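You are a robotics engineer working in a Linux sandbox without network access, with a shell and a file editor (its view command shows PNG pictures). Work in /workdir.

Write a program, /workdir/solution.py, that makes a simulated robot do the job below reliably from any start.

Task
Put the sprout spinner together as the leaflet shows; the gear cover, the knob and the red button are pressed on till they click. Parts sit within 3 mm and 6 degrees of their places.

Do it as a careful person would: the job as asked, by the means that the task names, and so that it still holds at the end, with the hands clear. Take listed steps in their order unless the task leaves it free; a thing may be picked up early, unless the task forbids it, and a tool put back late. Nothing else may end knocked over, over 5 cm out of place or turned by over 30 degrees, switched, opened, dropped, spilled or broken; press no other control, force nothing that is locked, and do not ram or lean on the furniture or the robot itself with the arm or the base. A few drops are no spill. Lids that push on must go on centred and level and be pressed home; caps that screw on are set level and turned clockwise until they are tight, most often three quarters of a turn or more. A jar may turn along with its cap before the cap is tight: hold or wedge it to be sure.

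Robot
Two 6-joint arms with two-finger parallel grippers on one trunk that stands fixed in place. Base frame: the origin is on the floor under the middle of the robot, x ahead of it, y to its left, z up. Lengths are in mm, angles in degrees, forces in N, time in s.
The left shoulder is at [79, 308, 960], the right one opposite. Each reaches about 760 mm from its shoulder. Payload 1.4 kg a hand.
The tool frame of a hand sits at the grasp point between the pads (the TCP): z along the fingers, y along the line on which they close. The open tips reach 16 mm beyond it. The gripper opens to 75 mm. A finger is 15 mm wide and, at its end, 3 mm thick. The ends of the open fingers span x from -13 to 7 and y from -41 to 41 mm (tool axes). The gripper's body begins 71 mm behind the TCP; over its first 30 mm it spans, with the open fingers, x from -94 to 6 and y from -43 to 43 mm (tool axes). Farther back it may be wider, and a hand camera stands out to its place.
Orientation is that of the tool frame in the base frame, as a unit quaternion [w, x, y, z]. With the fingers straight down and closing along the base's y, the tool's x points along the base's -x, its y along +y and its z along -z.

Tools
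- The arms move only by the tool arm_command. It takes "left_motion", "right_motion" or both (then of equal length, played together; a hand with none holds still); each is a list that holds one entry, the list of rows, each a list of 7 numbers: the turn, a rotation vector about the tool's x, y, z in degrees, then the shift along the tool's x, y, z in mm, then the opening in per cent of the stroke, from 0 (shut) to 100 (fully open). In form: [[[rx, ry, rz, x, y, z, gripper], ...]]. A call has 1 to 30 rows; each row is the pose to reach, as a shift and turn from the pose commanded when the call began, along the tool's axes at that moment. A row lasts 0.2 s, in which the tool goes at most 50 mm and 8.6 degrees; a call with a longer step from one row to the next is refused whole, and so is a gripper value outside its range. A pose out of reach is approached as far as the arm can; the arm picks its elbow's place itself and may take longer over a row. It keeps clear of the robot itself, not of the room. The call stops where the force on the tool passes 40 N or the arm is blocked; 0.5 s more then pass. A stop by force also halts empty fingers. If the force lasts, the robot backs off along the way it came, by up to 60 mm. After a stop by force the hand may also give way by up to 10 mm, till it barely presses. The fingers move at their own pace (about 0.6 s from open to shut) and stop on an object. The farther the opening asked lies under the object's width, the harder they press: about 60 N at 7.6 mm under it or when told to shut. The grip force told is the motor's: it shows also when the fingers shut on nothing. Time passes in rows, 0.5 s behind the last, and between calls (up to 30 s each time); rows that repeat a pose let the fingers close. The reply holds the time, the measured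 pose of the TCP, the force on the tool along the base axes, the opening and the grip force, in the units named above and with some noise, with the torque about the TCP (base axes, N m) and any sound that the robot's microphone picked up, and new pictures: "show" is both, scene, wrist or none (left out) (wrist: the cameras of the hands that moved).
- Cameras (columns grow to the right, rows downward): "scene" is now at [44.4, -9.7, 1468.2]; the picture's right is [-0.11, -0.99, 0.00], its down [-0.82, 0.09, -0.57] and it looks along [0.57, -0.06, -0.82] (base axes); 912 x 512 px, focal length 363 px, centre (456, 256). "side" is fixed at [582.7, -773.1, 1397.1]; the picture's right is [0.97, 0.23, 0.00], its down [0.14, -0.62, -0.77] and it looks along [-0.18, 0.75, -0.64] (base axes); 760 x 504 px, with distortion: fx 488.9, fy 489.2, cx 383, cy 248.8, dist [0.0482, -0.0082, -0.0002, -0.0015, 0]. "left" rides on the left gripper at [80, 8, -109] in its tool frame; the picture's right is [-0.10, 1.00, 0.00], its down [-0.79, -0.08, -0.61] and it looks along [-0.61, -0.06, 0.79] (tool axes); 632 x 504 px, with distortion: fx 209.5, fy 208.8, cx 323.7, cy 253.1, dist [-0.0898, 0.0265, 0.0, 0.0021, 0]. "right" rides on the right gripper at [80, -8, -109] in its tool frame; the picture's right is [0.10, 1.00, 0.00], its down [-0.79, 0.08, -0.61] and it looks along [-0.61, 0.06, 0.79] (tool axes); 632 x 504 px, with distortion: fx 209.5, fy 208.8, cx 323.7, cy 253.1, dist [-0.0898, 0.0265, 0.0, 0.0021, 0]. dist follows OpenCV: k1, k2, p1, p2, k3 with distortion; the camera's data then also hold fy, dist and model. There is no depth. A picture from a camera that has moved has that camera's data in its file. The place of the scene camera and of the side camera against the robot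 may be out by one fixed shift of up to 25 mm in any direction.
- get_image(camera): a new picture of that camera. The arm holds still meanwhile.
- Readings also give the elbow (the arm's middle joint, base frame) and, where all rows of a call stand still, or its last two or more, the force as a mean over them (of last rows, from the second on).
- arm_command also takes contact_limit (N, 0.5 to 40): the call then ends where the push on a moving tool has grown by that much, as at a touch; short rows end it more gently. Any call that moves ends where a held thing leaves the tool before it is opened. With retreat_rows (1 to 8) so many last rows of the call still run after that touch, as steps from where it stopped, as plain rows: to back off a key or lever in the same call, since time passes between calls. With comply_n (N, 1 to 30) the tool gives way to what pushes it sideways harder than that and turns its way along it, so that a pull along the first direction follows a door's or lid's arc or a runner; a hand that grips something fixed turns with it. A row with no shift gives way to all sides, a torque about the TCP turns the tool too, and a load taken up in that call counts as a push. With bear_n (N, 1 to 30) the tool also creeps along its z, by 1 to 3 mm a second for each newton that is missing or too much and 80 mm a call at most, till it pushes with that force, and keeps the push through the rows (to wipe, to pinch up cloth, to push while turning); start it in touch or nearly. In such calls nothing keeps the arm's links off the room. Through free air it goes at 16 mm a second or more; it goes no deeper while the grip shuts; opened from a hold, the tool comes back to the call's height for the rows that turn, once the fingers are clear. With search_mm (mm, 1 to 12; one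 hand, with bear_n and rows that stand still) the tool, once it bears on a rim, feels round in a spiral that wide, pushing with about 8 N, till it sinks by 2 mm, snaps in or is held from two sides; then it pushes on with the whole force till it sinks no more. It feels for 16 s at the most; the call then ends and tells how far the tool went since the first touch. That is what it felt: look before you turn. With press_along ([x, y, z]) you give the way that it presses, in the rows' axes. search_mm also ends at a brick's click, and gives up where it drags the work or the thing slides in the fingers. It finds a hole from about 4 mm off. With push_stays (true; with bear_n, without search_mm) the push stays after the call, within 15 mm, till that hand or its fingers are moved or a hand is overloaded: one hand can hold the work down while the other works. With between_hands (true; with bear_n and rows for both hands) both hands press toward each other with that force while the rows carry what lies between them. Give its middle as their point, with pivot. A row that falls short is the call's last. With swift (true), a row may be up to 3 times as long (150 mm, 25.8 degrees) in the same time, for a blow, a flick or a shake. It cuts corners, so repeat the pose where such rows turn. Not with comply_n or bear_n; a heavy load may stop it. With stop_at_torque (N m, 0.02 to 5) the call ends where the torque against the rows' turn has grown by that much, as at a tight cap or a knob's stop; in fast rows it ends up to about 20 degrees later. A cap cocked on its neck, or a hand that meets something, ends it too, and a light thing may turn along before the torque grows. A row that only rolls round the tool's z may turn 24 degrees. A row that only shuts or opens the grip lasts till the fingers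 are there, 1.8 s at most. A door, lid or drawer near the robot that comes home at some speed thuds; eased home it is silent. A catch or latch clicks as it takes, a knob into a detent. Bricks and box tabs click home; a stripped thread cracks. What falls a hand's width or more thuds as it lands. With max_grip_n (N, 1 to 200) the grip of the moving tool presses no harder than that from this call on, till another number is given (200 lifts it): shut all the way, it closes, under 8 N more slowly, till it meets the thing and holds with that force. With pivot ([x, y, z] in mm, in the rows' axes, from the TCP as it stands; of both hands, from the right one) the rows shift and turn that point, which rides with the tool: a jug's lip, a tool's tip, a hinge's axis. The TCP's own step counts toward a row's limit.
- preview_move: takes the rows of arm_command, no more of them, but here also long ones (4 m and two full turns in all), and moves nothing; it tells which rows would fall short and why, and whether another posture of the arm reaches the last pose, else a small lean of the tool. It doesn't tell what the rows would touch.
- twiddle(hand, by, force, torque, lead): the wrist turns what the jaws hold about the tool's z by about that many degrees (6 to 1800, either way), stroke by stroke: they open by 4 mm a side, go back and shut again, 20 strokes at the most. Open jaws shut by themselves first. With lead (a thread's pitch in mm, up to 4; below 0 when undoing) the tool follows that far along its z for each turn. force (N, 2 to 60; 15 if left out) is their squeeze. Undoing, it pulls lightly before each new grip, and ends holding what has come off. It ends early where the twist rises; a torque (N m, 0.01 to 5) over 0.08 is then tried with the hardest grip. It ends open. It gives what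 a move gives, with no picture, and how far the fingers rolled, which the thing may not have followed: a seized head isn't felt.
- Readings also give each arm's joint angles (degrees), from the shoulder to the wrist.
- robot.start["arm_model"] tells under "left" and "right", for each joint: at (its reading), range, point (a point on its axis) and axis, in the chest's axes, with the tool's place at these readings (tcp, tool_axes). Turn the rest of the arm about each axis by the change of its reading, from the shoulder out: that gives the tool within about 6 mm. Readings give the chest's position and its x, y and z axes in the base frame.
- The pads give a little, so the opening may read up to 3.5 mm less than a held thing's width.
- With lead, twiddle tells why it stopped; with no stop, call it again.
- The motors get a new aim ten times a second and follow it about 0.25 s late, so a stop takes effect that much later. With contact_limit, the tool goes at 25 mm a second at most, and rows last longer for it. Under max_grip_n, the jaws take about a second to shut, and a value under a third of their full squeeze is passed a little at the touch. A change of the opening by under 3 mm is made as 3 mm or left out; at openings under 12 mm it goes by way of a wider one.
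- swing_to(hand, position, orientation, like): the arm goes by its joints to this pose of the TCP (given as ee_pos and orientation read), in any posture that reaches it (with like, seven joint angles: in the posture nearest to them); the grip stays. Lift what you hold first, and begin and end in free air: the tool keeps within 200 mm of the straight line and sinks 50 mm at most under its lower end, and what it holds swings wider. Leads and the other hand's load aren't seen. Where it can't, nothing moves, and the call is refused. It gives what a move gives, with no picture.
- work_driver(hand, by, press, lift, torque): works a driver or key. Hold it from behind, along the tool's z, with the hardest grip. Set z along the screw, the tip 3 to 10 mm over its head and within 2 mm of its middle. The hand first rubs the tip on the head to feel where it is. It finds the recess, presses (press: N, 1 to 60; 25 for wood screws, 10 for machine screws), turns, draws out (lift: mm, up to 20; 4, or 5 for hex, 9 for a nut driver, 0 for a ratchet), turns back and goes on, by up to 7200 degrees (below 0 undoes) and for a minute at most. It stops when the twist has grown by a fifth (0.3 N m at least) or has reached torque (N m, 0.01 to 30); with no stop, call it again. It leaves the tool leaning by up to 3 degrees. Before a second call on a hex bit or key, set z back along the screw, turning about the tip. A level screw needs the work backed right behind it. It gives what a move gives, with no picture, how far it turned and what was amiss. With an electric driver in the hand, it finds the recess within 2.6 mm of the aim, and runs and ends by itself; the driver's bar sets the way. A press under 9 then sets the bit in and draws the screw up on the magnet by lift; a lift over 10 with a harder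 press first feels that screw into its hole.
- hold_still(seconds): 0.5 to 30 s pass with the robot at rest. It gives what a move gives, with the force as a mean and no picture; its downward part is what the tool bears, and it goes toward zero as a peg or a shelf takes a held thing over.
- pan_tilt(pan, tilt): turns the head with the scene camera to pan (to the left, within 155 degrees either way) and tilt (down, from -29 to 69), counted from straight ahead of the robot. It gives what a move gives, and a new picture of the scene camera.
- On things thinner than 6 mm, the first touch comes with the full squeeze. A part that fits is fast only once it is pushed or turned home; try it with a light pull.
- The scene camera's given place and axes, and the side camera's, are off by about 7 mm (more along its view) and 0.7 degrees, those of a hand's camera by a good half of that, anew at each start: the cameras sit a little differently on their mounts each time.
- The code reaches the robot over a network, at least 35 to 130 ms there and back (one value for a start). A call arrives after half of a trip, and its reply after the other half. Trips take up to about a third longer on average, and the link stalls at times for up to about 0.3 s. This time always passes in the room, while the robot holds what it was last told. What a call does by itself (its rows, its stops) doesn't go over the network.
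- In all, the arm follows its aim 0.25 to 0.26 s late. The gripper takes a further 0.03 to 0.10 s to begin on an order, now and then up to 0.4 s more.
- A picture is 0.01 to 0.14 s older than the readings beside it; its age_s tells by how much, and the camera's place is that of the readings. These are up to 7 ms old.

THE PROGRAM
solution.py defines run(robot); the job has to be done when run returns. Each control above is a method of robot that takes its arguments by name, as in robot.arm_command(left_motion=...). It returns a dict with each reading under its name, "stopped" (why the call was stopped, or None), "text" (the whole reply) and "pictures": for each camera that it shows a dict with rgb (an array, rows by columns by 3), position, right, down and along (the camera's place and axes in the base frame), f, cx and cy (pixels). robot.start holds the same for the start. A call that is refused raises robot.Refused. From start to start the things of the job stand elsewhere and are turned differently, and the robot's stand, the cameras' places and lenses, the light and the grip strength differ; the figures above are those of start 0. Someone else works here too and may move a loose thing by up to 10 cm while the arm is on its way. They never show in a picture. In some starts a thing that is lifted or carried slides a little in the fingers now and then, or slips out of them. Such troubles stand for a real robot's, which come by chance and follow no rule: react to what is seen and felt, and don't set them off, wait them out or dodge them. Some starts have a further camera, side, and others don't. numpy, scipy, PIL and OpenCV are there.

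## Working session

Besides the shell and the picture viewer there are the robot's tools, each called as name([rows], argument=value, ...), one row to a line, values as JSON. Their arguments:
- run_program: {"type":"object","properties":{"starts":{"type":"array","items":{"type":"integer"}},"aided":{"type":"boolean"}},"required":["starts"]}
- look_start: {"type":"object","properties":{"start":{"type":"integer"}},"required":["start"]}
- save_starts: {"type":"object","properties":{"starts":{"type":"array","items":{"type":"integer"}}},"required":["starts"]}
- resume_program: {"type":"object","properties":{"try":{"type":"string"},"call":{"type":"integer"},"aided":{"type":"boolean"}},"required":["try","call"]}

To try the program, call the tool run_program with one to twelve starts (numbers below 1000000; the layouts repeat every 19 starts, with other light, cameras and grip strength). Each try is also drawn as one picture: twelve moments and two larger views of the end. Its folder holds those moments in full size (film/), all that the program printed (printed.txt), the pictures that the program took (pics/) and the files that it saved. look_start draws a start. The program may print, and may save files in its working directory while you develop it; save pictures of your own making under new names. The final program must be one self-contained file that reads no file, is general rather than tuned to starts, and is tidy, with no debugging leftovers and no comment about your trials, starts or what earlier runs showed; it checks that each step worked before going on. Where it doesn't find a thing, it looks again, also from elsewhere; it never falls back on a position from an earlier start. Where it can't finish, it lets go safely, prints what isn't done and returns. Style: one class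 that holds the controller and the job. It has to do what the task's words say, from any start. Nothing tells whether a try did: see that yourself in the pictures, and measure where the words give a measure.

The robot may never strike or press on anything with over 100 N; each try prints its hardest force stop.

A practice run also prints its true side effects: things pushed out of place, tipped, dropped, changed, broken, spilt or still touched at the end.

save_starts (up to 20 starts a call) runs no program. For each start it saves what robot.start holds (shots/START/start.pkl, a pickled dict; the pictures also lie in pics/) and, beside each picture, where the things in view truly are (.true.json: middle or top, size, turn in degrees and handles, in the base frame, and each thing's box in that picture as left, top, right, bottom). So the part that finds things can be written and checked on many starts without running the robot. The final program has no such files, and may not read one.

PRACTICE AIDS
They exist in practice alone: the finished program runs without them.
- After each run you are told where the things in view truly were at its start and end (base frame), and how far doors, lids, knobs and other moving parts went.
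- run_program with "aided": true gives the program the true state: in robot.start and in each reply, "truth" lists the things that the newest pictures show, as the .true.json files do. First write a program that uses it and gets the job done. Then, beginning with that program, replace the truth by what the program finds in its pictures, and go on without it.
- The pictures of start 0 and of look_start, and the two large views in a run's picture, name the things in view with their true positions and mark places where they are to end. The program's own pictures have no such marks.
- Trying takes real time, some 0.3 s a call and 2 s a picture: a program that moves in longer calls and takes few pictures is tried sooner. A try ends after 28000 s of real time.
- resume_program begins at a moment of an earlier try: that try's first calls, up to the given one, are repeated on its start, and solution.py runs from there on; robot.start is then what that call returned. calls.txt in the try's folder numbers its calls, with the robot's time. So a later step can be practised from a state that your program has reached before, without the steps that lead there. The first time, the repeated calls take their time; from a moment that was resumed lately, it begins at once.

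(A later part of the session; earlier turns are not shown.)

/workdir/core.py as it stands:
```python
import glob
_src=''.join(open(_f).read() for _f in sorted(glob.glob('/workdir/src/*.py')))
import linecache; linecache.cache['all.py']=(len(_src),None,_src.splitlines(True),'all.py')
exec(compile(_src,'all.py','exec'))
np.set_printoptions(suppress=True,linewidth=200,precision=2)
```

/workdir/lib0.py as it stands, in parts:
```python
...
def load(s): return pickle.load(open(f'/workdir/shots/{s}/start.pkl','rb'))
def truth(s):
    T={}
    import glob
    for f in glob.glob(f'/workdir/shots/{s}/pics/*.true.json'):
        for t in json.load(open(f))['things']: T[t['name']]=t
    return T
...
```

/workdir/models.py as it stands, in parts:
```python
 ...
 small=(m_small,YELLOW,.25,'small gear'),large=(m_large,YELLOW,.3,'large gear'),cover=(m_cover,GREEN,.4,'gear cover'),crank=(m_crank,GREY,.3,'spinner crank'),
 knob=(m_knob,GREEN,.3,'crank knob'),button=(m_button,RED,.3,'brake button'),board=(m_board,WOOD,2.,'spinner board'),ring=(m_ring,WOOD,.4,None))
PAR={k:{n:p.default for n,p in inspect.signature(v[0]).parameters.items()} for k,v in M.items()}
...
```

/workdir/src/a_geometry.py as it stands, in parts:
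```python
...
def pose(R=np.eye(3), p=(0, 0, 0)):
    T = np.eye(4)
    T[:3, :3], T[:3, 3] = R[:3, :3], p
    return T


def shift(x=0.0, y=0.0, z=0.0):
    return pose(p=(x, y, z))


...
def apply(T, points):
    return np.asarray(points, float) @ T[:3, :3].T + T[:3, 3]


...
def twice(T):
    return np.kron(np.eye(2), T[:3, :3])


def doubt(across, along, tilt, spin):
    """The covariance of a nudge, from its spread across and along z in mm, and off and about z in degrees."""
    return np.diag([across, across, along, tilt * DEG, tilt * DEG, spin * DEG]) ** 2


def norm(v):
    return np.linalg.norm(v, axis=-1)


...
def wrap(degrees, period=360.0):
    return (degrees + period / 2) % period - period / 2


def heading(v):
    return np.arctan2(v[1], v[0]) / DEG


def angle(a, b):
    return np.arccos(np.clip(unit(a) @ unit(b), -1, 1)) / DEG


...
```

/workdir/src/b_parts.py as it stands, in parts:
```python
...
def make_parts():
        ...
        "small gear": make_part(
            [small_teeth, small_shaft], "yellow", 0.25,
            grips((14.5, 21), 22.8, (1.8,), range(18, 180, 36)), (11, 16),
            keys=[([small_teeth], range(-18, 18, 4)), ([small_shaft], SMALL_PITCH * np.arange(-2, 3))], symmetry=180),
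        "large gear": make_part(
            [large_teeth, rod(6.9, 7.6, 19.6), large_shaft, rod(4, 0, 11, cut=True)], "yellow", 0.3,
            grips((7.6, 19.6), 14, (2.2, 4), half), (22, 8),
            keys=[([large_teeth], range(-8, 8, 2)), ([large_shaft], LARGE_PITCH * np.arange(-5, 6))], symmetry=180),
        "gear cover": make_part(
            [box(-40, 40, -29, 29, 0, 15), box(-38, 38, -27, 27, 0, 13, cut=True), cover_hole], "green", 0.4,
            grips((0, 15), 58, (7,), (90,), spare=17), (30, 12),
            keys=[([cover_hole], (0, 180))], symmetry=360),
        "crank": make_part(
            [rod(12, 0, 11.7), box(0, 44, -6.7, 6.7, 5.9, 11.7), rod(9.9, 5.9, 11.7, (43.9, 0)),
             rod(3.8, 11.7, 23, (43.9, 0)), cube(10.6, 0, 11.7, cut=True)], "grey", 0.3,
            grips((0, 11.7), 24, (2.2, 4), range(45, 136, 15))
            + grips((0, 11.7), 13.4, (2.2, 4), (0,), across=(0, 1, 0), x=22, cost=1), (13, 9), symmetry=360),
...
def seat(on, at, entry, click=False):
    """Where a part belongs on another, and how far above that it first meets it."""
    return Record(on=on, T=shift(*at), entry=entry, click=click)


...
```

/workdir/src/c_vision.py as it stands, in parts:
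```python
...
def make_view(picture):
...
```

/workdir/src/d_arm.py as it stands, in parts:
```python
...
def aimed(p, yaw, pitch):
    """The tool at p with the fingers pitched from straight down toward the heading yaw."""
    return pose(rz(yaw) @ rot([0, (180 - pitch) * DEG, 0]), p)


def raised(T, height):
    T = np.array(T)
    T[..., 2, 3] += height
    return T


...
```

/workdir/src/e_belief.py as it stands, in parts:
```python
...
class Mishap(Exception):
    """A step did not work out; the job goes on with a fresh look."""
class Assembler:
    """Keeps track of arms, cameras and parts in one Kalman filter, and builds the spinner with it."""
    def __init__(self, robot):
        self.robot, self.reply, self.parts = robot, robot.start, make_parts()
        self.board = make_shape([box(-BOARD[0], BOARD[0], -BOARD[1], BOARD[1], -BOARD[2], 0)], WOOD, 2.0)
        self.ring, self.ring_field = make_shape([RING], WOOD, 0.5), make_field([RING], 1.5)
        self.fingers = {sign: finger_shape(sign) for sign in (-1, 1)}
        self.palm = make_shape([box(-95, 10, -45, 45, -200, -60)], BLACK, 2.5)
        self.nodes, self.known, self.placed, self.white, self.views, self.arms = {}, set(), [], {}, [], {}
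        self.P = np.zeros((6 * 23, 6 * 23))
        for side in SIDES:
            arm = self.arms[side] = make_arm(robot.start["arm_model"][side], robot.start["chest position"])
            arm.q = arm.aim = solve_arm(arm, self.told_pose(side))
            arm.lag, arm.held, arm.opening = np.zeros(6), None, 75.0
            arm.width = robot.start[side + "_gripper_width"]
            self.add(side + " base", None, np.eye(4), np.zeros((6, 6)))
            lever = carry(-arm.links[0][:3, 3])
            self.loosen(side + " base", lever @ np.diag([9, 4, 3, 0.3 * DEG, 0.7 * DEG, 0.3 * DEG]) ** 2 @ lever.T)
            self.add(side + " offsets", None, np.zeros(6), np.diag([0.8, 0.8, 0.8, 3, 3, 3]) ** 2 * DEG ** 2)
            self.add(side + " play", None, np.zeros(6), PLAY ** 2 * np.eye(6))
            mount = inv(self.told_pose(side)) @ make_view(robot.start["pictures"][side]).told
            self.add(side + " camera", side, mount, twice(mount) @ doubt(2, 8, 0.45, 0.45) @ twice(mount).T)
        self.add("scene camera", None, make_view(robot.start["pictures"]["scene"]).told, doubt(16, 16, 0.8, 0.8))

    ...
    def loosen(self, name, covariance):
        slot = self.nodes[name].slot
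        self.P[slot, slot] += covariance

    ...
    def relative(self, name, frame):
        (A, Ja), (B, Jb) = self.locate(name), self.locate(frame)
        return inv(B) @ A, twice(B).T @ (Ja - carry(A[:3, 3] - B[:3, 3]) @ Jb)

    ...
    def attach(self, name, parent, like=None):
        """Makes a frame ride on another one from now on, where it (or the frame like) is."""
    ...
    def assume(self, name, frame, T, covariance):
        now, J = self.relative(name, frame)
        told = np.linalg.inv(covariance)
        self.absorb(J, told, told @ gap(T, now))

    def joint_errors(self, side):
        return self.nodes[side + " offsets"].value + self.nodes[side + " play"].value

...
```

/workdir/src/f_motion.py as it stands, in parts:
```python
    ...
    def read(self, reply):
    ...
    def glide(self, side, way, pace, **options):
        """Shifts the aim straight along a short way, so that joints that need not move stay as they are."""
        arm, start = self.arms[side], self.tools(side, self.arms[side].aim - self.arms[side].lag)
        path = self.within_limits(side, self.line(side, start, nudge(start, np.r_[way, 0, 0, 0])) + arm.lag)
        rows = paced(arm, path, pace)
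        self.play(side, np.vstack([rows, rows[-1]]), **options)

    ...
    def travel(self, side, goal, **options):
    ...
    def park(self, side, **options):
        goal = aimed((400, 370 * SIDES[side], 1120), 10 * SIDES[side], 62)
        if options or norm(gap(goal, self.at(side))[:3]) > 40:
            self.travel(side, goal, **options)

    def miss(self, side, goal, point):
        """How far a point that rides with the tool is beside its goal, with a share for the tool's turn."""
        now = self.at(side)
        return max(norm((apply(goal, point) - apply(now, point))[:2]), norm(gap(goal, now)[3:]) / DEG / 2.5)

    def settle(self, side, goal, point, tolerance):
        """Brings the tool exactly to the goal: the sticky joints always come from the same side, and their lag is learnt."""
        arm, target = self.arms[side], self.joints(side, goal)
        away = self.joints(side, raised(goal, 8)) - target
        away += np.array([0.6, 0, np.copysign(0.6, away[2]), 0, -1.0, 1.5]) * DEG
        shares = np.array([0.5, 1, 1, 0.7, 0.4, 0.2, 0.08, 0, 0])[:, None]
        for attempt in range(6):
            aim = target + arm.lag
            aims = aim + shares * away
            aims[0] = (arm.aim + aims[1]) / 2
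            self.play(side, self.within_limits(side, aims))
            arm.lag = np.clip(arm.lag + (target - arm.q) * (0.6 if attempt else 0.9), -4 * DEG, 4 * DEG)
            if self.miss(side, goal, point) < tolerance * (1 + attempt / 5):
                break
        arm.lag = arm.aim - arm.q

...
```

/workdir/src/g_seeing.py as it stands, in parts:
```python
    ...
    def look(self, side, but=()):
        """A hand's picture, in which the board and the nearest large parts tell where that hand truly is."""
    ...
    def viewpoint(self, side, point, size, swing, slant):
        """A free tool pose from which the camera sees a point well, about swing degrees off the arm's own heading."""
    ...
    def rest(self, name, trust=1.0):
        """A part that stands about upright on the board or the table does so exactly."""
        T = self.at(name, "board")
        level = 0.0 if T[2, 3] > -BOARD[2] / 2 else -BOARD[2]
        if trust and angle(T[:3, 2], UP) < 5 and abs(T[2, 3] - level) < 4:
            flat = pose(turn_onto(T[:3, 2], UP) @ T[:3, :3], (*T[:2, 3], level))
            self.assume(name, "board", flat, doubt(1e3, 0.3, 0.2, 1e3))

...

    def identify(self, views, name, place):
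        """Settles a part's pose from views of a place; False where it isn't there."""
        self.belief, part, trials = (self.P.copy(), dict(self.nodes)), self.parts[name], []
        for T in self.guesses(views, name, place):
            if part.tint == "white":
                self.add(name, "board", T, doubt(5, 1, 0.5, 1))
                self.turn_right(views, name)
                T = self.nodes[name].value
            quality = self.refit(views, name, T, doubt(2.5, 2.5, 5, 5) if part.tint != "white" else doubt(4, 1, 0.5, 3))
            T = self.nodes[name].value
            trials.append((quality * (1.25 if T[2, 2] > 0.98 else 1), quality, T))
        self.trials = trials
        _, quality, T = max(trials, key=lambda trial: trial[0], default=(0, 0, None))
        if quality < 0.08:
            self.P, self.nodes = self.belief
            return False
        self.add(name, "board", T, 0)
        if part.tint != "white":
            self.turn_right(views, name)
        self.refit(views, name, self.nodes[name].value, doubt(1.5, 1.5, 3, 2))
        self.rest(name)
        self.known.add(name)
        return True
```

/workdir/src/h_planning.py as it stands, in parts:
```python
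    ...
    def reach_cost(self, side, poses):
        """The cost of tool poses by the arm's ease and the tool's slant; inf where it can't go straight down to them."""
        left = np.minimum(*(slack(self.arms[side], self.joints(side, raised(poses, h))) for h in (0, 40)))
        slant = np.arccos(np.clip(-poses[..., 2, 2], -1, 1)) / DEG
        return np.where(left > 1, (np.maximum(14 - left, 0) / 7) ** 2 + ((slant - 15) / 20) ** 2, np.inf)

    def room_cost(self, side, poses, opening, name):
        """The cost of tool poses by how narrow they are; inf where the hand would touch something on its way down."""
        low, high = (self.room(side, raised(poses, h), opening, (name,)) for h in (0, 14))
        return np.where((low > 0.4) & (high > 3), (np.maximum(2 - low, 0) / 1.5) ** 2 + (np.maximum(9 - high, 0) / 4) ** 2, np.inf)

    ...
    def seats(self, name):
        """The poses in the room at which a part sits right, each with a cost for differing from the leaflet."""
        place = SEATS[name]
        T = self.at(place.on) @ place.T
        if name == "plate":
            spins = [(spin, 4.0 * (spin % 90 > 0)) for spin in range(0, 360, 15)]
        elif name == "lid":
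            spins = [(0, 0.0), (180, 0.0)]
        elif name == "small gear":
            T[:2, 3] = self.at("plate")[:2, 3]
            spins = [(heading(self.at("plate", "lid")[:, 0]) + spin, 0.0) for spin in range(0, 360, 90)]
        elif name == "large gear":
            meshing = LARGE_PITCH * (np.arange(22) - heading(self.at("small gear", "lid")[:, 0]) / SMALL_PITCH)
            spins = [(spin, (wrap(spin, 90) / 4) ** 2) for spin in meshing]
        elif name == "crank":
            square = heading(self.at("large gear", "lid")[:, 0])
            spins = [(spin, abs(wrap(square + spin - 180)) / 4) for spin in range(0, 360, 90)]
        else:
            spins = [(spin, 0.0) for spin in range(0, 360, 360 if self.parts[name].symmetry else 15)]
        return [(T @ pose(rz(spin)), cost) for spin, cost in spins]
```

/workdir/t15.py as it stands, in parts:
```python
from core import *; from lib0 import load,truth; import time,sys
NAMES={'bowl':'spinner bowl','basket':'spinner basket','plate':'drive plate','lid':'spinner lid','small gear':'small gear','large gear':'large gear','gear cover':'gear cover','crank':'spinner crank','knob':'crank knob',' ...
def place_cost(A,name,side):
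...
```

```bash
cd /workdir; sed -i 's/0, -1.0, 1.5\]) \* DEG/0, 1.0, 1.5]) * DEG/' src/f_motion.py
cat >> src/h_planning.py <<'EOF'

    def free_spots(self, name, border, margin, without=()):
        """Places on the board, in the room's frame, with a margin around a part however it is turned."""
        x, y = np.meshgrid(np.arange(border - BOARD[0], BOARD[0] - border, 12), np.arange(border - BOARD[1], BOARD[1] - border, 12))
        spots, part = apply(self.at("board"), np.c_[x.ravel(), y.ravel(), 0 * x.ravel()]), self.parts[name]
        radius = 68 if name == "bowl" else norm(part.cloud[:, :2] - part.centre[:2]).max()
        room = norm(spots - apply(self.at("board"), RING.at)) - 14
        for other in self.known - {name, *without}:
            cloud = apply(self.at(other), self.parts[other].cloud[::3])
            room = np.minimum(room, norm(spots[:, None, :2] - cloud[:, :2]).min(1))
        return spots[room > radius + margin]

    def arm_distances(self, spots):
        return np.array([norm(spots[..., :2] - arm.links[0][:2, 3]) for arm in self.arms.values()])

    def plan_detour(self, name, goals, avoid=None):
        """A place and turn on the board for a part, from which one of the goals can be reached."""
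        part, holds, T = self.parts[name], self.holds(name), self.at(name)
        spots = self.free_spots(name, 40 if part.radius < 60 else 66, 18)
        if avoid is not None:
            spots = spots[norm((spots - avoid)[:, :2]) > 125 + part.radius]
        reach, here = self.arm_distances(spots), norm((spots - T[:3, 3])[:, :2])
        chosen = {ease.argmin() for r in (*reach, reach.max(0)) for far in (340, 420) for ease in (abs(r - far) + 0.3 * here,)}
        mids = np.array([pose(rz(spin), spots[k]) @ shift(*-part.centre[:2]) for k in chosen for spin in range(0, 360, 15)])
        onward = np.full(len(mids), np.inf if goals else 0.0)
        for side in SIDES if goals else ():
            poses, costs = map(np.array, zip(*goals[:1 if not part.symmetry else None]))
            ends = poses @ holds["tool"][:, None]
            total = holds["cost"][:, None] + costs + self.reach_cost(side, ends)
            i, j = np.unravel_index(np.argsort(total, axis=None)[:min(np.isfinite(total).sum(), 240)], total.shape)
            cost = total[i, j] + self.room_cost(side, ends[i, j], holds["width"].max() + 8, name)
            if len(cost):
                onward = np.minimum(onward, (cost + self.reach_cost(side, mids[:, None] @ holds["tool"][i])).min(1))
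        far = norm(mids[:, :2, 3] - T[:2, 3]) / 300
        options = [(mid, cost) for mid, cost in zip(mids, onward + far) if np.isfinite(cost)]
        return self.plan(name, options) if options else None
EOF
cat > src/i_job.py <<'EOF'

    # ------------------------------------------------------------ finding the parts

    def get_ready(self):
        """Calibrates cameras and arms on the board, and notes where everything lies."""
        self.add("board", None, shift(520, 0, 750), doubt(90, 50, 0.01, 7))
        for side in SIDES:
            self.park(side, show="wrist")
            self.calibrate_mount(side)
            self.grip(side, 45, show="wrist")
            self.calibrate_mount(side)
            self.arms[side].opening = 75
        for pan, tilt in ((0, 56), (0, 66), (20, 50), (-20, 50)):
            self.read(self.robot.pan_tilt(pan=pan, tilt=tilt))
            self.add("scene camera", None, make_view(self.reply["pictures"]["scene"]).told, doubt(16, 16, 0.8, 0.8))
            scene = self.shoot("scene")
            if self.find_board(scene):
                break
        else:
            raise Mishap("the board is not in sight")
        places = {}
        for name in sorted(self.parts, key=lambda name: -self.parts[name].spot[0]):
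            place = self.spot(scene, name)
            if place is not None:
                places[name] = place
                self.add(name, "board", shift(*place), doubt(6, 6, 5, 5))
                self.known.add(name)
        for side, sign in SIDES.items():
            views, board = [], self.at("board")
            for x, y, z, yaw, pitch in ((-170, 330, 200, -5, 10), (-120, 260, 140, 20, 14), (-110, 110, 150, -30, 12)):
                self.travel(side, aimed(apply(board, (x, sign * y, z)), sign * yaw, pitch), show="wrist")
                views.append(self.shoot(side))
                self.find_board(views[-1])
            for name, place in places.items():
                if (place[1] > 0) == (sign > 0) and self.parts[name].radius > 30:
                    self.identify(views, name, place)
            self.park(side)

    def side_for(self, point):
        return list(self.arms)[self.arm_distances(point).argmin()]

    def clear_other(self, side):
        self.park(next(other for other in SIDES if other != side))

    def examine(self, name, place):
        """Looks at a place on the table from two sides; True where the part is found there."""
        part, views = self.parts[name], []
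        point = apply(self.at("board"), place + part.centre[2] * UP)
        side = self.side_for(point)
        self.clear_other(side)
        self.arms[side].opening = 75
        for swing, slant in ((30, 35), (-30, 58 if name == "small gear" else 45)):
            self.travel(side, self.viewpoint(side, point, 0.75 * part.radius, swing * SIDES[side], slant), show="wrist")
            views.append(self.look(side, but=(name,)))
        return self.identify(views, name, place)

    def find(self, name):
        """Finds a loose part where it was last seen, or else anywhere on the table."""
        if name in self.known:
            if self.examine(name, apply(self.at(name, "board"), self.parts[name].centre) * (1, 1, 0)):
                return
            self.known.discard(name)
        tried = []
        for _ in range(4):
            for side in SIDES:
                self.park(side)
            place = self.spot(self.shoot("scene"), name, tried)
            if place is None:
                break
            if self.examine(name, place):
                return
            tried.append(place)
        raise Mishap(f"the {name} is not to be seen")

    # ------------------------------------------------------------ handling a part

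    def lower(self, side, depth, pace, **options):
        """Goes straight down by depth; gives how far the tool has stayed behind."""
        before = self.at(side)[2, 3]
        self.glide(side, -depth * UP, pace, **options)
        return depth - (before - self.at(side)[2, 3])

    def see_load(self, side, view):
        name = self.arms[side].held
        if not self.track(view, name, doubt(2.5, 2.5, 5, 4)):
            raise Mishap(f"the {name} is not in the hand as it should be")

    def take(self, name, plan):
        side, hold, arm = plan.side, plan.hold, self.arms[plan.side]
        self.clear_other(side)
        arm.opening = hold["opening"]
        self.travel(side, raised(self.at(name) @ hold["tool"], 26), show="wrist")
        if not self.track(self.look(side, but=(name,)), name, doubt(4, 0.3, 1, 4)):
            raise Mishap(f"the {name} is no longer where it was")
        self.settle(side, raised(self.at(name) @ hold["tool"], 15), PAD, 0.8)
        self.track(self.shoot(side), name)
        goal = self.at(name) @ hold["tool"]
        if self.miss(side, raised(goal, 15), PAD) > 1.5:
            self.settle(side, raised(goal, 15), PAD, 0.8)
        if self.lower(side, self.at(side)[2, 3] - goal[2, 3], 3) > 3:
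            raise Mishap(f"the fingers met something on their way to the {name}")
        self.attach(name, side)
        before = self.at(side)
        self.grip(side, 0, show="wrist")
        arm.held = name
        if not -4.5 < arm.width - hold["width"] < 3:
            raise Mishap(f"the fingers did not close on the {name}")
        self.loosen(name, np.diag([0.4, 2, 0.3, 1.5 * DEG, 1 * DEG, 2 * DEG]) ** 2)
        axes = twice(hold["tool"])
        self.assume(side, name, hold["tool"], axes @ np.diag([1e3, 0.4, 1e3, 3 * DEG, 1e3, 1e3]) ** 2 @ axes.T)
        self.see_load(side, self.shoot(side))
        self.glide(side, 22 * UP, 5, show="wrist")
        self.loosen(name, doubt(0.15, 0.15, 0.7, 0.7))
        self.see_load(side, self.shoot(side))

    def tool_for(self, side, T, height):
        """The tool pose at which the held part is this high over T."""
        return raised(T, height) @ self.at(side, self.arms[side].held)

    def let_go(self, side, parent):
        arm = self.arms[side]
        name, arm.held = arm.held, None
        self.attach(name, parent)
        self.grip(side, min(max(arm.width + 9, 14), 75))
        self.glide(side, 30 * UP, 6)

    def set_down(self, side, goal):
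        """Puts the held part on the board."""
        name = self.arms[side].held
        self.travel(side, self.tool_for(side, goal, 14), show="wrist")
        self.see_load(side, self.look(side))
        self.settle(side, self.tool_for(side, goal, 7), PAD, 2.0)
        self.lower(side, self.at(name)[2, 3] - goal[2, 3] + 1.5, 2.5)
        self.let_go(side, "board")
        self.loosen(name, doubt(1.5, 1.5, 3, 3))
        self.rest(name)

    def see_stack(self, view):
        """Tracks what is already put together; the number of its parts that show."""
        return sum(bool(self.track(view, name)) for name in ["bowl", *self.placed][-5:][::-1] if name not in ("basket", "plate")
                   or "lid" not in self.placed)

    def insert(self, side, planned):
        """Lines the held part up over its seat and lowers it there."""
        arm = self.arms[side]
        name, place = arm.held, SEATS[arm.held]

        def seat_now():
            return max((T for T, _ in self.seats(name)), key=lambda T: T[:3, 0] @ planned[:3, 0])

        def look_both():
            view = self.look(side, but=("bowl",))
            self.see_stack(view)
            self.see_load(side, view)

        self.travel(side, self.tool_for(side, seat_now(), place.entry + 16), show="wrist")
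        look_both()
        for attempt in range(5):
            for _ in range(3):
                point = self.at(name, side)[:3, 3]
                self.settle(side, self.tool_for(side, seat_now(), place.entry + 4), point, 0.3)
                look_both()
                if self.miss(side, self.tool_for(side, seat_now(), 0), point) < 0.5:
                    break
            behind = self.lower(side, self.height(name) - max(place.entry - 5, 0), 1.5)
            if behind < 2:
                behind = self.lower(side, self.height(name) + 2.5, 2, show="wrist")
                if self.height(name) < 2.5 + 2 * place.click:
                    break
            self.loosen("bowl", doubt(0.7, 0.01, 0.01, 0.5))
            self.glide(side, (place.entry + 6 + behind - self.height(name)) * UP, 3)
        else:
            raise Mishap(f"the {name} does not go onto its seat")
        if place.click:
            self.push(side, 26)
        self.glide(side, max(behind - 1, 0.1) * UP, 2)
        self.loosen("bowl", doubt(1, 0.01, 0.01, 1))
        self.let_go(side, place.on)
        self.add(name, place.on, inv(self.at(place.on)) @ seat_now(), doubt(0.3, 0.3, 0.3, 2))

    def height(self, name):
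        """How high a part is over its seat."""
        return (self.at(name, SEATS[name].on) - SEATS[name].T)[2, 3]

    def check_seated(self, side, name):
        self.arms[side].opening = 75
        point = apply(self.at(name), self.parts[name].centre)
        self.travel(side, self.viewpoint(side, point, max(0.7 * self.parts[name].radius, 25), 0, 45), show="wrist")
        view = self.look(side, but=("bowl",))
        self.see_stack(view)
        fit = self.track(view, name, doubt(3, 3, 4, 4))
        T = self.at(name, SEATS[name].on)
        return bool(fit) and norm(T[:3, 3] - SEATS[name].T[:3, 3]) < 2.5 and angle(T[:3, 2], UP) < 4

    # ------------------------------------------------------------ the steps

    def recover(self):
        for side, arm in self.arms.items():
            if arm.held:
                name, arm.held = arm.held, None
                self.attach(name, "board")
                self.grip(side, min(arm.width + 12, 75))
                self.glide(side, 40 * UP, 6)

    def move(self, name, plan):
        if plan is None:
            raise Mishap(f"no way to take the {name}")
        self.take(name, plan)
        self.set_down(plan.side, plan.goal)

    def bring_bowl(self):
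        """Stands the bowl where both arms can work on it from above."""
        for _ in range(8):
            try:
                self.find("bowl")
                if self.arm_distances(self.at("bowl")[:3, 3]).max() < 532:
                    return
                light = [name for name in self.known if self.parts[name].radius < 60]
                spots = self.free_spots("bowl", 58, 8, without=light)
                blocked = {name: np.array([norm((apply(self.at(name), self.parts[name].cloud) - spot)[:, :2]).min() < 100
                                           for spot in spots]) for name in light}
                reach = self.arm_distances(spots).max(0)
                edge = apply(inv(self.at("board")), spots)[:, 0] < 65 - BOARD[0]
                best = (np.maximum(reach - 490, 0) ** 2 / 400 + 1.5 * edge + 2 * sum(blocked.values())).argmin()
                for name in light:
                    if blocked[name][best]:
                        self.find(name)
                        self.move(name, self.plan_detour(name, [], avoid=spots[best]))
                goals = [(pose(rz(spin), spots[best]), abs(wrap(spin, 90)) / 30) for spin in range(0, 360, 15)]
                self.move("bowl", self.plan("bowl", goals) or self.plan_detour("bowl", goals))
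            except Mishap as mishap:
                print(mishap)
                self.recover()

    def fit(self, name):
        for _ in range(6):
            try:
                self.find(name)
                goals = self.seats(name)
                plan = self.plan(name, goals)
                if plan is None or plan.cost > 9:
                    detour = self.plan_detour(name, goals)
                    if plan is None or detour and detour.cost + 4 < plan.cost:
                        self.move(name, detour)
                        continue
                self.take(name, plan)
                self.insert(plan.side, plan.goal)
                if self.check_seated(plan.side, name):
                    self.placed.append(name)
                    return True
                print(f"the {name} does not sit right")
                return False
            except Mishap as mishap:
                print(mishap)
                if any(arm.held for arm in self.arms.values()):
                    return False
                self.recover()
        return False

    def run(self):
        self.get_ready()
        self.bring_bowl()
        for name in SEATS:
            if not self.fit(name):
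                print(f"not done: the {name}")
                break
        self.recover()
        for side in SIDES:
            self.park(side)


def run(robot):
    Assembler(robot).run()
EOF
cat > dev.py <<'EOF'
"dev wrapper: logs replies and belief; not part of the final program"
import os,sys,time,pickle,copy,traceback,json
os.environ['OMP_NUM_THREADS']=os.environ['OPENBLAS_NUM_THREADS']='1'
import core; from core import *
NAMES={'bowl':'spinner bowl','basket':'spinner basket','plate':'drive plate','lid':'spinner lid','small gear':'small gear','large gear':'large gear','gear cover':'gear cover','crank':'spinner crank','knob':'crank knob','button':'brake button','board':'spinner board'}
D6=np.r_[1,1,1,[1/DEG]*3]
def ps(T): return '(%.1f %.1f %.1f y%.1f t%.1f)'%(*T[:3,3],heading(T[:3,0]),angle(T[:3,2],UP))
class Tap:
    def __init__(s,r,log): s.r=r; s.start=r.start; s.n=0; s.f=open('calls.pkl','wb'); s.Refused=r.Refused; s.log=log; s.keep('start',{},r.start)
    def keep(s,k,kw,o):
        o=dict(o); o['pictures']={c:{**p,'rgb':cv2.imencode('.png',p['rgb'],[cv2.IMWRITE_PNG_COMPRESSION,1])[1]} for c,p in (o.get('pictures') or {}).items()}
        pickle.dump((k,kw,o),s.f); s.f.flush()
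    def __getattr__(s,k):
        def f(**kw):
            o=getattr(s.r,k)(**kw); s.n+=1; s.keep(k,kw,o)
            extra=[l for l in o['text'].split('\n') if l and not l.startswith(('t:','left_','right_','chest','head pan'))]
            if extra or o['stopped']: s.log('   !!',o['stopped'],extra)
            return o
        return f
def records(folder):
    f=open(folder+'/calls.pkl','rb')
    while True:
        try: k,kw,o=pickle.load(f)
        except EOFError: return
        for p in o['pictures'].values(): p['rgb']=cv2.imdecode(p['rgb'],1)
        yield k,kw,o
class End(BaseException): pass
class Replay:
    Refused=RuntimeError
    def __init__(s,folder): s.it=records(folder); s.start=next(s.it)[2]; s.n=0
    def __getattr__(s,k):
        def f(**kw):
            r=next(s.it,None); s.n+=1
            if r is None or r[0]!=k: raise End('%d %s'%(s.n,k))
            return r[2]
        return f
class Dev(Assembler):
    snap=True
    def __init__(s,robot,out='log.txt',tap=True):
        s.out=open(out,'w'); s.robot=robot=Tap(robot,s.log) if tap else robot; s.t0=time.process_time(); s.depth=0; s.snaps=open('snaps.pkl','wb') if tap else None
        super().__init__(robot); core.print=s.say
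    def log(s,*a): print('%3d'%s.robot.n,*a,file=s.out,flush=True)
    def say(s,*a): s.log('>>>',*a); print(s.robot.n,*a)
    def state(s):
        return copy.deepcopy(dict(P=s.P.astype(np.float32).astype(float),nodes=s.nodes,known=s.known,placed=s.placed,white=s.white,arms=s.arms))
    def dump(s,tag,**k):
        if s.snaps: pickle.dump(dict(tag=tag,n=s.robot.n,state={**s.state(),'P':s.P},**k),s.snaps); s.snaps.flush()
    def shoot(s,c):
        v=super().shoot(c); v.n=s.robot.n; s.dump('view',camera=c,frame=v.frame); return v
    def track(s,v,name,slip=None):
        before=s.at(name,v.frame); s._fits=[]; f=super().track(v,name,slip)
        if not s.depth:
            s.log('     track',v.side,name,'OK' if f else 'NO',' | '.join('-' if not g else 'q%.2f c%.2f s%.0f d%s'%(g.quality,g.cover,g.surprise,np.round(gap(g.T,before)*D6,1)) for g in s._fits))
        return f
    def match(s,*a):
        f=super().match(*a)
        if hasattr(s,'_fits'): s._fits.append(f and copy.copy(f))
        return f
    def calibrate_mount(s,side):
        f=super().calibrate_mount(side); s.log('mount',side,round(f.quality,2),s.nodes[side+' camera'].value[:3,3])
    def find_board(s,v):
        r=super().find_board(v); s.log('board',v.side,r,ps(s.at('board')),s.joint_errors(v.side)/DEG if v.side in SIDES else ''); return r
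    def spot(s,v,name,tried=()):
        p=super().spot(v,name,tried); s.log('spot',name,None if p is None else apply(s.at('board'),p).round()); return p
    def turn_right(s,views,name):
        super().turn_right(views,name); o=np.argsort(-s.spin_scores)[:4]; s.log('   spin',name,np.array(s.parts[name].keys[-1][1])[o] if s.parts[name].keys else '',s.spin_scores[o].round(3)) if s.parts[name].keys else 0
    def identify(s,views,name,place):
        s.dump('identify',name=name,place=place,views=[(v.n,v.side,v.frame) for v in views]); s.hull_found=[]; s.spin_scores=np.zeros(1)
        s.depth+=1; t=time.process_time(); r=super().identify(views,name,place); s.depth-=1
        s.log('IDENT',name,r,ps(s.at(name)) if r else '','hull',['%.2f t%.0f'%(m,angle(T[:3,2],UP)) for m,T in s.hull_found[:4]],'trials',['%.2f t%.0f'%(q,angle(T[:3,2],UP)) for _,q,T in s.trials],'%.1fs'%(time.process_time()-t)); return r
    def plan(s,name,goals,*a):
        t=time.process_time(); s.dump('plan',name=name); p=super().plan(name,goals,*a)
        if p:
            H=s.at(name)@p.hold['tool']; E=p.goal@p.hold['tool']
            s.log('PLAN',name,p.side,'cost %.1f'%p.cost,'pitch %.0f/%.0f yaw %.0f/%.0f'%(angle(H[:3,2],-UP),angle(E[:3,2],-UP),heading(H[:3,1])-90,heading(E[:3,1])-90),'w',p.hold['width'],'to',ps(p.goal),'%.1fs'%(time.process_time()-t))
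        else: s.log('PLAN',name,None)
        return p
    def settle(s,side,goal,point,tol):
        n=s.robot.n; super().settle(side,goal,point,tol); s.log('   settle',s.robot.n-n,'miss %.2f'%s.miss(side,goal,point),'dz %.1f'%(s.at(side)-goal)[2,3],'lag',s.arms[side].lag/DEG)
    def rel(s,side):
        name=s.arms[side].held
        if name in SEATS and SEATS[name].on in s.known:
            T,J=s.relative(name,SEATS[name].on); return '%s sd %s'%(ps(inv(SEATS[name].T)@T),(np.sqrt(np.diag(J@s.P@J.T))*D6).round(1))
        return ''
    def lower(s,side,depth,pace,**k):
        a=s.rel(side); b=super().lower(side,depth,pace,**k); s.log('   lower %.1f behind %.1f'%(depth,b),'F',s.arms[side].force,a[:a.find(')')+1],'->',s.rel(side)); return b
    def grip(s,side,o,**k):
        super().grip(side,o,**k); s.log('   grip',o,'w',s.arms[side].width,'f',s.reply[side+'_gripper_force'])
    def see_load(s,side,v):
        try: super().see_load(side,v)
        finally: s.log('   load',s.arms[side].held,gap(s.at(s.arms[side].held,side),inv(s.hold['tool']))*D6,'w',s.arms[side].width)
    def take(s,name,plan): s.log('TAKE',name); s.hold=plan.hold; s.dump('take',name=name,plan=plan); super().take(name,plan)
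    def insert(s,side,T): s.log('INSERT',s.arms[side].held); s.dump('insert',side=side,T=T); super().insert(side,T)
    def push(s,side,f):
        r=super().push(side,f); s.log('   push',f,r[1],'click' in r[0],s.rel(side)); return r
    def check_seated(s,side,name):
        r=super().check_seated(side,name); s.log('SEATED',name,r,ps(inv(SEATS[name].T)@s.at(name,SEATS[name].on)),'bowl',ps(s.at('bowl'))); return r
    def fit(s,name): s.log('FIT',name); s.dump('fit',name=name); return super().fit(name)
    def finish(s):
        import resource
        s.log('END',{k:ps(s.at(k)) for k in s.known},'cpu %.0f rss %.0f'%(time.process_time()-s.t0,resource.getrusage(0).ru_maxrss/1e3)); print('placed',len(s.placed),'calls',s.robot.n)
def go(robot,f=None):
    A=Dev(robot)
    try: f(A) if f else A.run()
    except Exception: A.say(traceback.format_exc()[-700:])
    A.finish()
EOF
cat > solution.py <<'EOF'
import sys; sys.path.insert(0,'/workdir')
import dev
def job(A):
    A.get_ready()
    for name in sorted(A.parts,key=lambda n:-A.at(n)[1,3] if n in A.known else 0):
        try: A.find(name)
        except dev.Mishap as m: A.say(m)
def run(robot): dev.go(robot,job)
EOF
cat > t16.py <<'EOF'
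from dev import *; from lib0 import load,truth
A=None
for s in range(19):
    S=load(s); P=A.parts if A else None
    if P: core.make_parts=lambda:P
    A=Assembler(Record(start=S)); T=truth(s); A.add('board',None,shift(520,0,750),doubt(90,50,.01,7)); v=A.shoot('scene'); t=time.time(); ok=A.find_board(v); B=A.at('board')
    out=[s,ok,ps(B),'%.1fs'%(time.time()-t)]
    c=np.array(T['spinner board']['centre'][:2]) if 'spinner board' in T else B[:2,3]; out.append(c)
    for name in sorted(A.parts,key=lambda n:-A.parts[n].spot[0]):
        p=A.spot(v,name)
        if p is None: out.append(name+':None'); continue
        A.add(name,'board',shift(*p),0); A.known.add(name); e=norm(p[:2]-(np.array(T[NAMES[name]]['centre'][:2])-c))
        if e>12: out.append('%s:%.0f'%(name,e))
    print(*out)
EOF
export OMP_NUM_THREADS=1; python3 t16.py
```

```text
0 True (588.1 -34.5 754.6 y0.1 t0.0) 0.1s [574. -30.] lid:309 bowl:463 basket:18 gear cover:12 crank:230
1 True (521.5 -18.5 757.0 y0.3 t0.0) 0.1s [521.51 -18.51] bowl:12 basket:22 plate:14 gear cover:14 large gear:13 crank:70 small gear:13
2 True (494.4 -27.0 759.7 y-0.5 t0.0) 0.1s [474. -30.] lid:197 bowl:544 basket:274 gear cover:316 crank:161
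3 True (519.1 35.4 767.5 y0.7 t0.0) 0.1s [524.  20.] lid:235 bowl:552 basket:320 plate:14 gear cover:317 large gear:16 crank:178
4 True (564.4 -32.0 763.4 y-0.3 t0.0) 0.1s [574. -30.] lid:228 bowl:487 basket:20 gear cover:18 crank:493 knob:449
5 True (501.8 -45.4 767.1 y0.3 t0.0) 0.1s [521. -46.] basket:267 gear cover:362 crank:786
6 True (519.7 -18.9 761.9 y-0.4 t0.0) 0.1s [519.72 -18.9 ] bowl:13 basket:21 plate:12 gear cover:24 large gear:13 crank:323 button:13
7 True (511.5 9.8 755.7 y0.7 t0.0) 0.1s [511.48   9.84] lid:16 bowl:16 plate:15 gear cover:30 large gear:16 crank:329 small gear:14 knob:16 button:19
8 True (713.6 175.4 539.7 y0.6 t0.0) 0.1s [574.  20.] lid:128 bowl:473 basket:250 plate:65 gear cover:208 large gear:182 crank:153 small gear:232 knob:510 button:90
9 True (519.3 -80.2 764.0 y0.0 t0.0) 0.1s [524. -80.] basket:18 crank:320
10 True (570.3 0.1 761.4 y-0.4 t0.0) 0.1s [570.25   0.14] lid:23 bowl:21 basket:19 plate:23 large gear:21 crank:29 small gear:20 knob:23 button:22
11 True (577.5 18.3 762.4 y-0.1 t0.0) 0.1s [574.  20.] lid:14 basket:17 gear cover:17 crank:116 knob:18
12 True (528.4 -85.3 765.7 y0.7 t0.0) 0.1s [524. -80.] lid:246 bowl:225 basket:17 gear cover:17 crank:186 knob:503
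13 True (563.0 16.6 765.5 y0.1 t0.0) 0.1s [562.96  16.63] bowl:13 plate:14 gear cover:29 large gear:12 crank:227 small gear:21 button:12
14 True (472.5 65.4 750.9 y0.1 t0.0) 0.1s [471.  64.] basket:196 gear cover:120 crank:492
15 True (462.4 26.1 759.7 y-0.1 t0.0) 0.1s [474.  20.] lid:291 bowl:549 basket:18 gear cover:13 large gear:14 crank:206
16 True (473.7 -35.2 760.9 y-0.6 t0.0) 0.1s [474. -30.] lid:277 bowl:356 basket:236 plate:15 gear cover:288 crank:345
17 True (562.5 25.4 761.2 y-0.7 t0.0) 0.1s [562.52  25.41] lid:12 bowl:14 basket:16 plate:16 gear cover:26 large gear:15 crank:113 small gear:12 button:12
18 True (484.6 43.3 768.1 y0.4 t0.0) 0.1s [476.  49.] lid:235 bowl:526 basket:20 gear cover:16 crank:227 knob:14
```

```bash
cd /workdir && ls && wc -l src/*.py dev.py core.py lib0.py t16.py
```

```text
__pycache__
ba.py
consts.py
core.py
dev.py
dev0.py
dev1.py
kin.py
lib0.py
models.py
old
par.json
pics
runs
shapes.py
shots
solution.py
src
start0
t1.py
t10.py
t11.py
t12.py
t13.py
t14.py
t15.py
t16.py
t2.py
t3.py
t4.py
t5.py
t6.py
t7.py
t8.py
t9.py
v
vis.py
  257 src/a_geometry.py
  150 src/b_parts.py
  254 src/c_vision.py
   90 src/d_arm.py
  109 src/e_belief.py
  114 src/f_motion.py
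  218 src/g_seeing.py
  134 src/h_planning.py
  273 src/i_job.py
  106 dev.py
    5 core.py
   29 lib0.py
   14 t16.py
 1753 total
```

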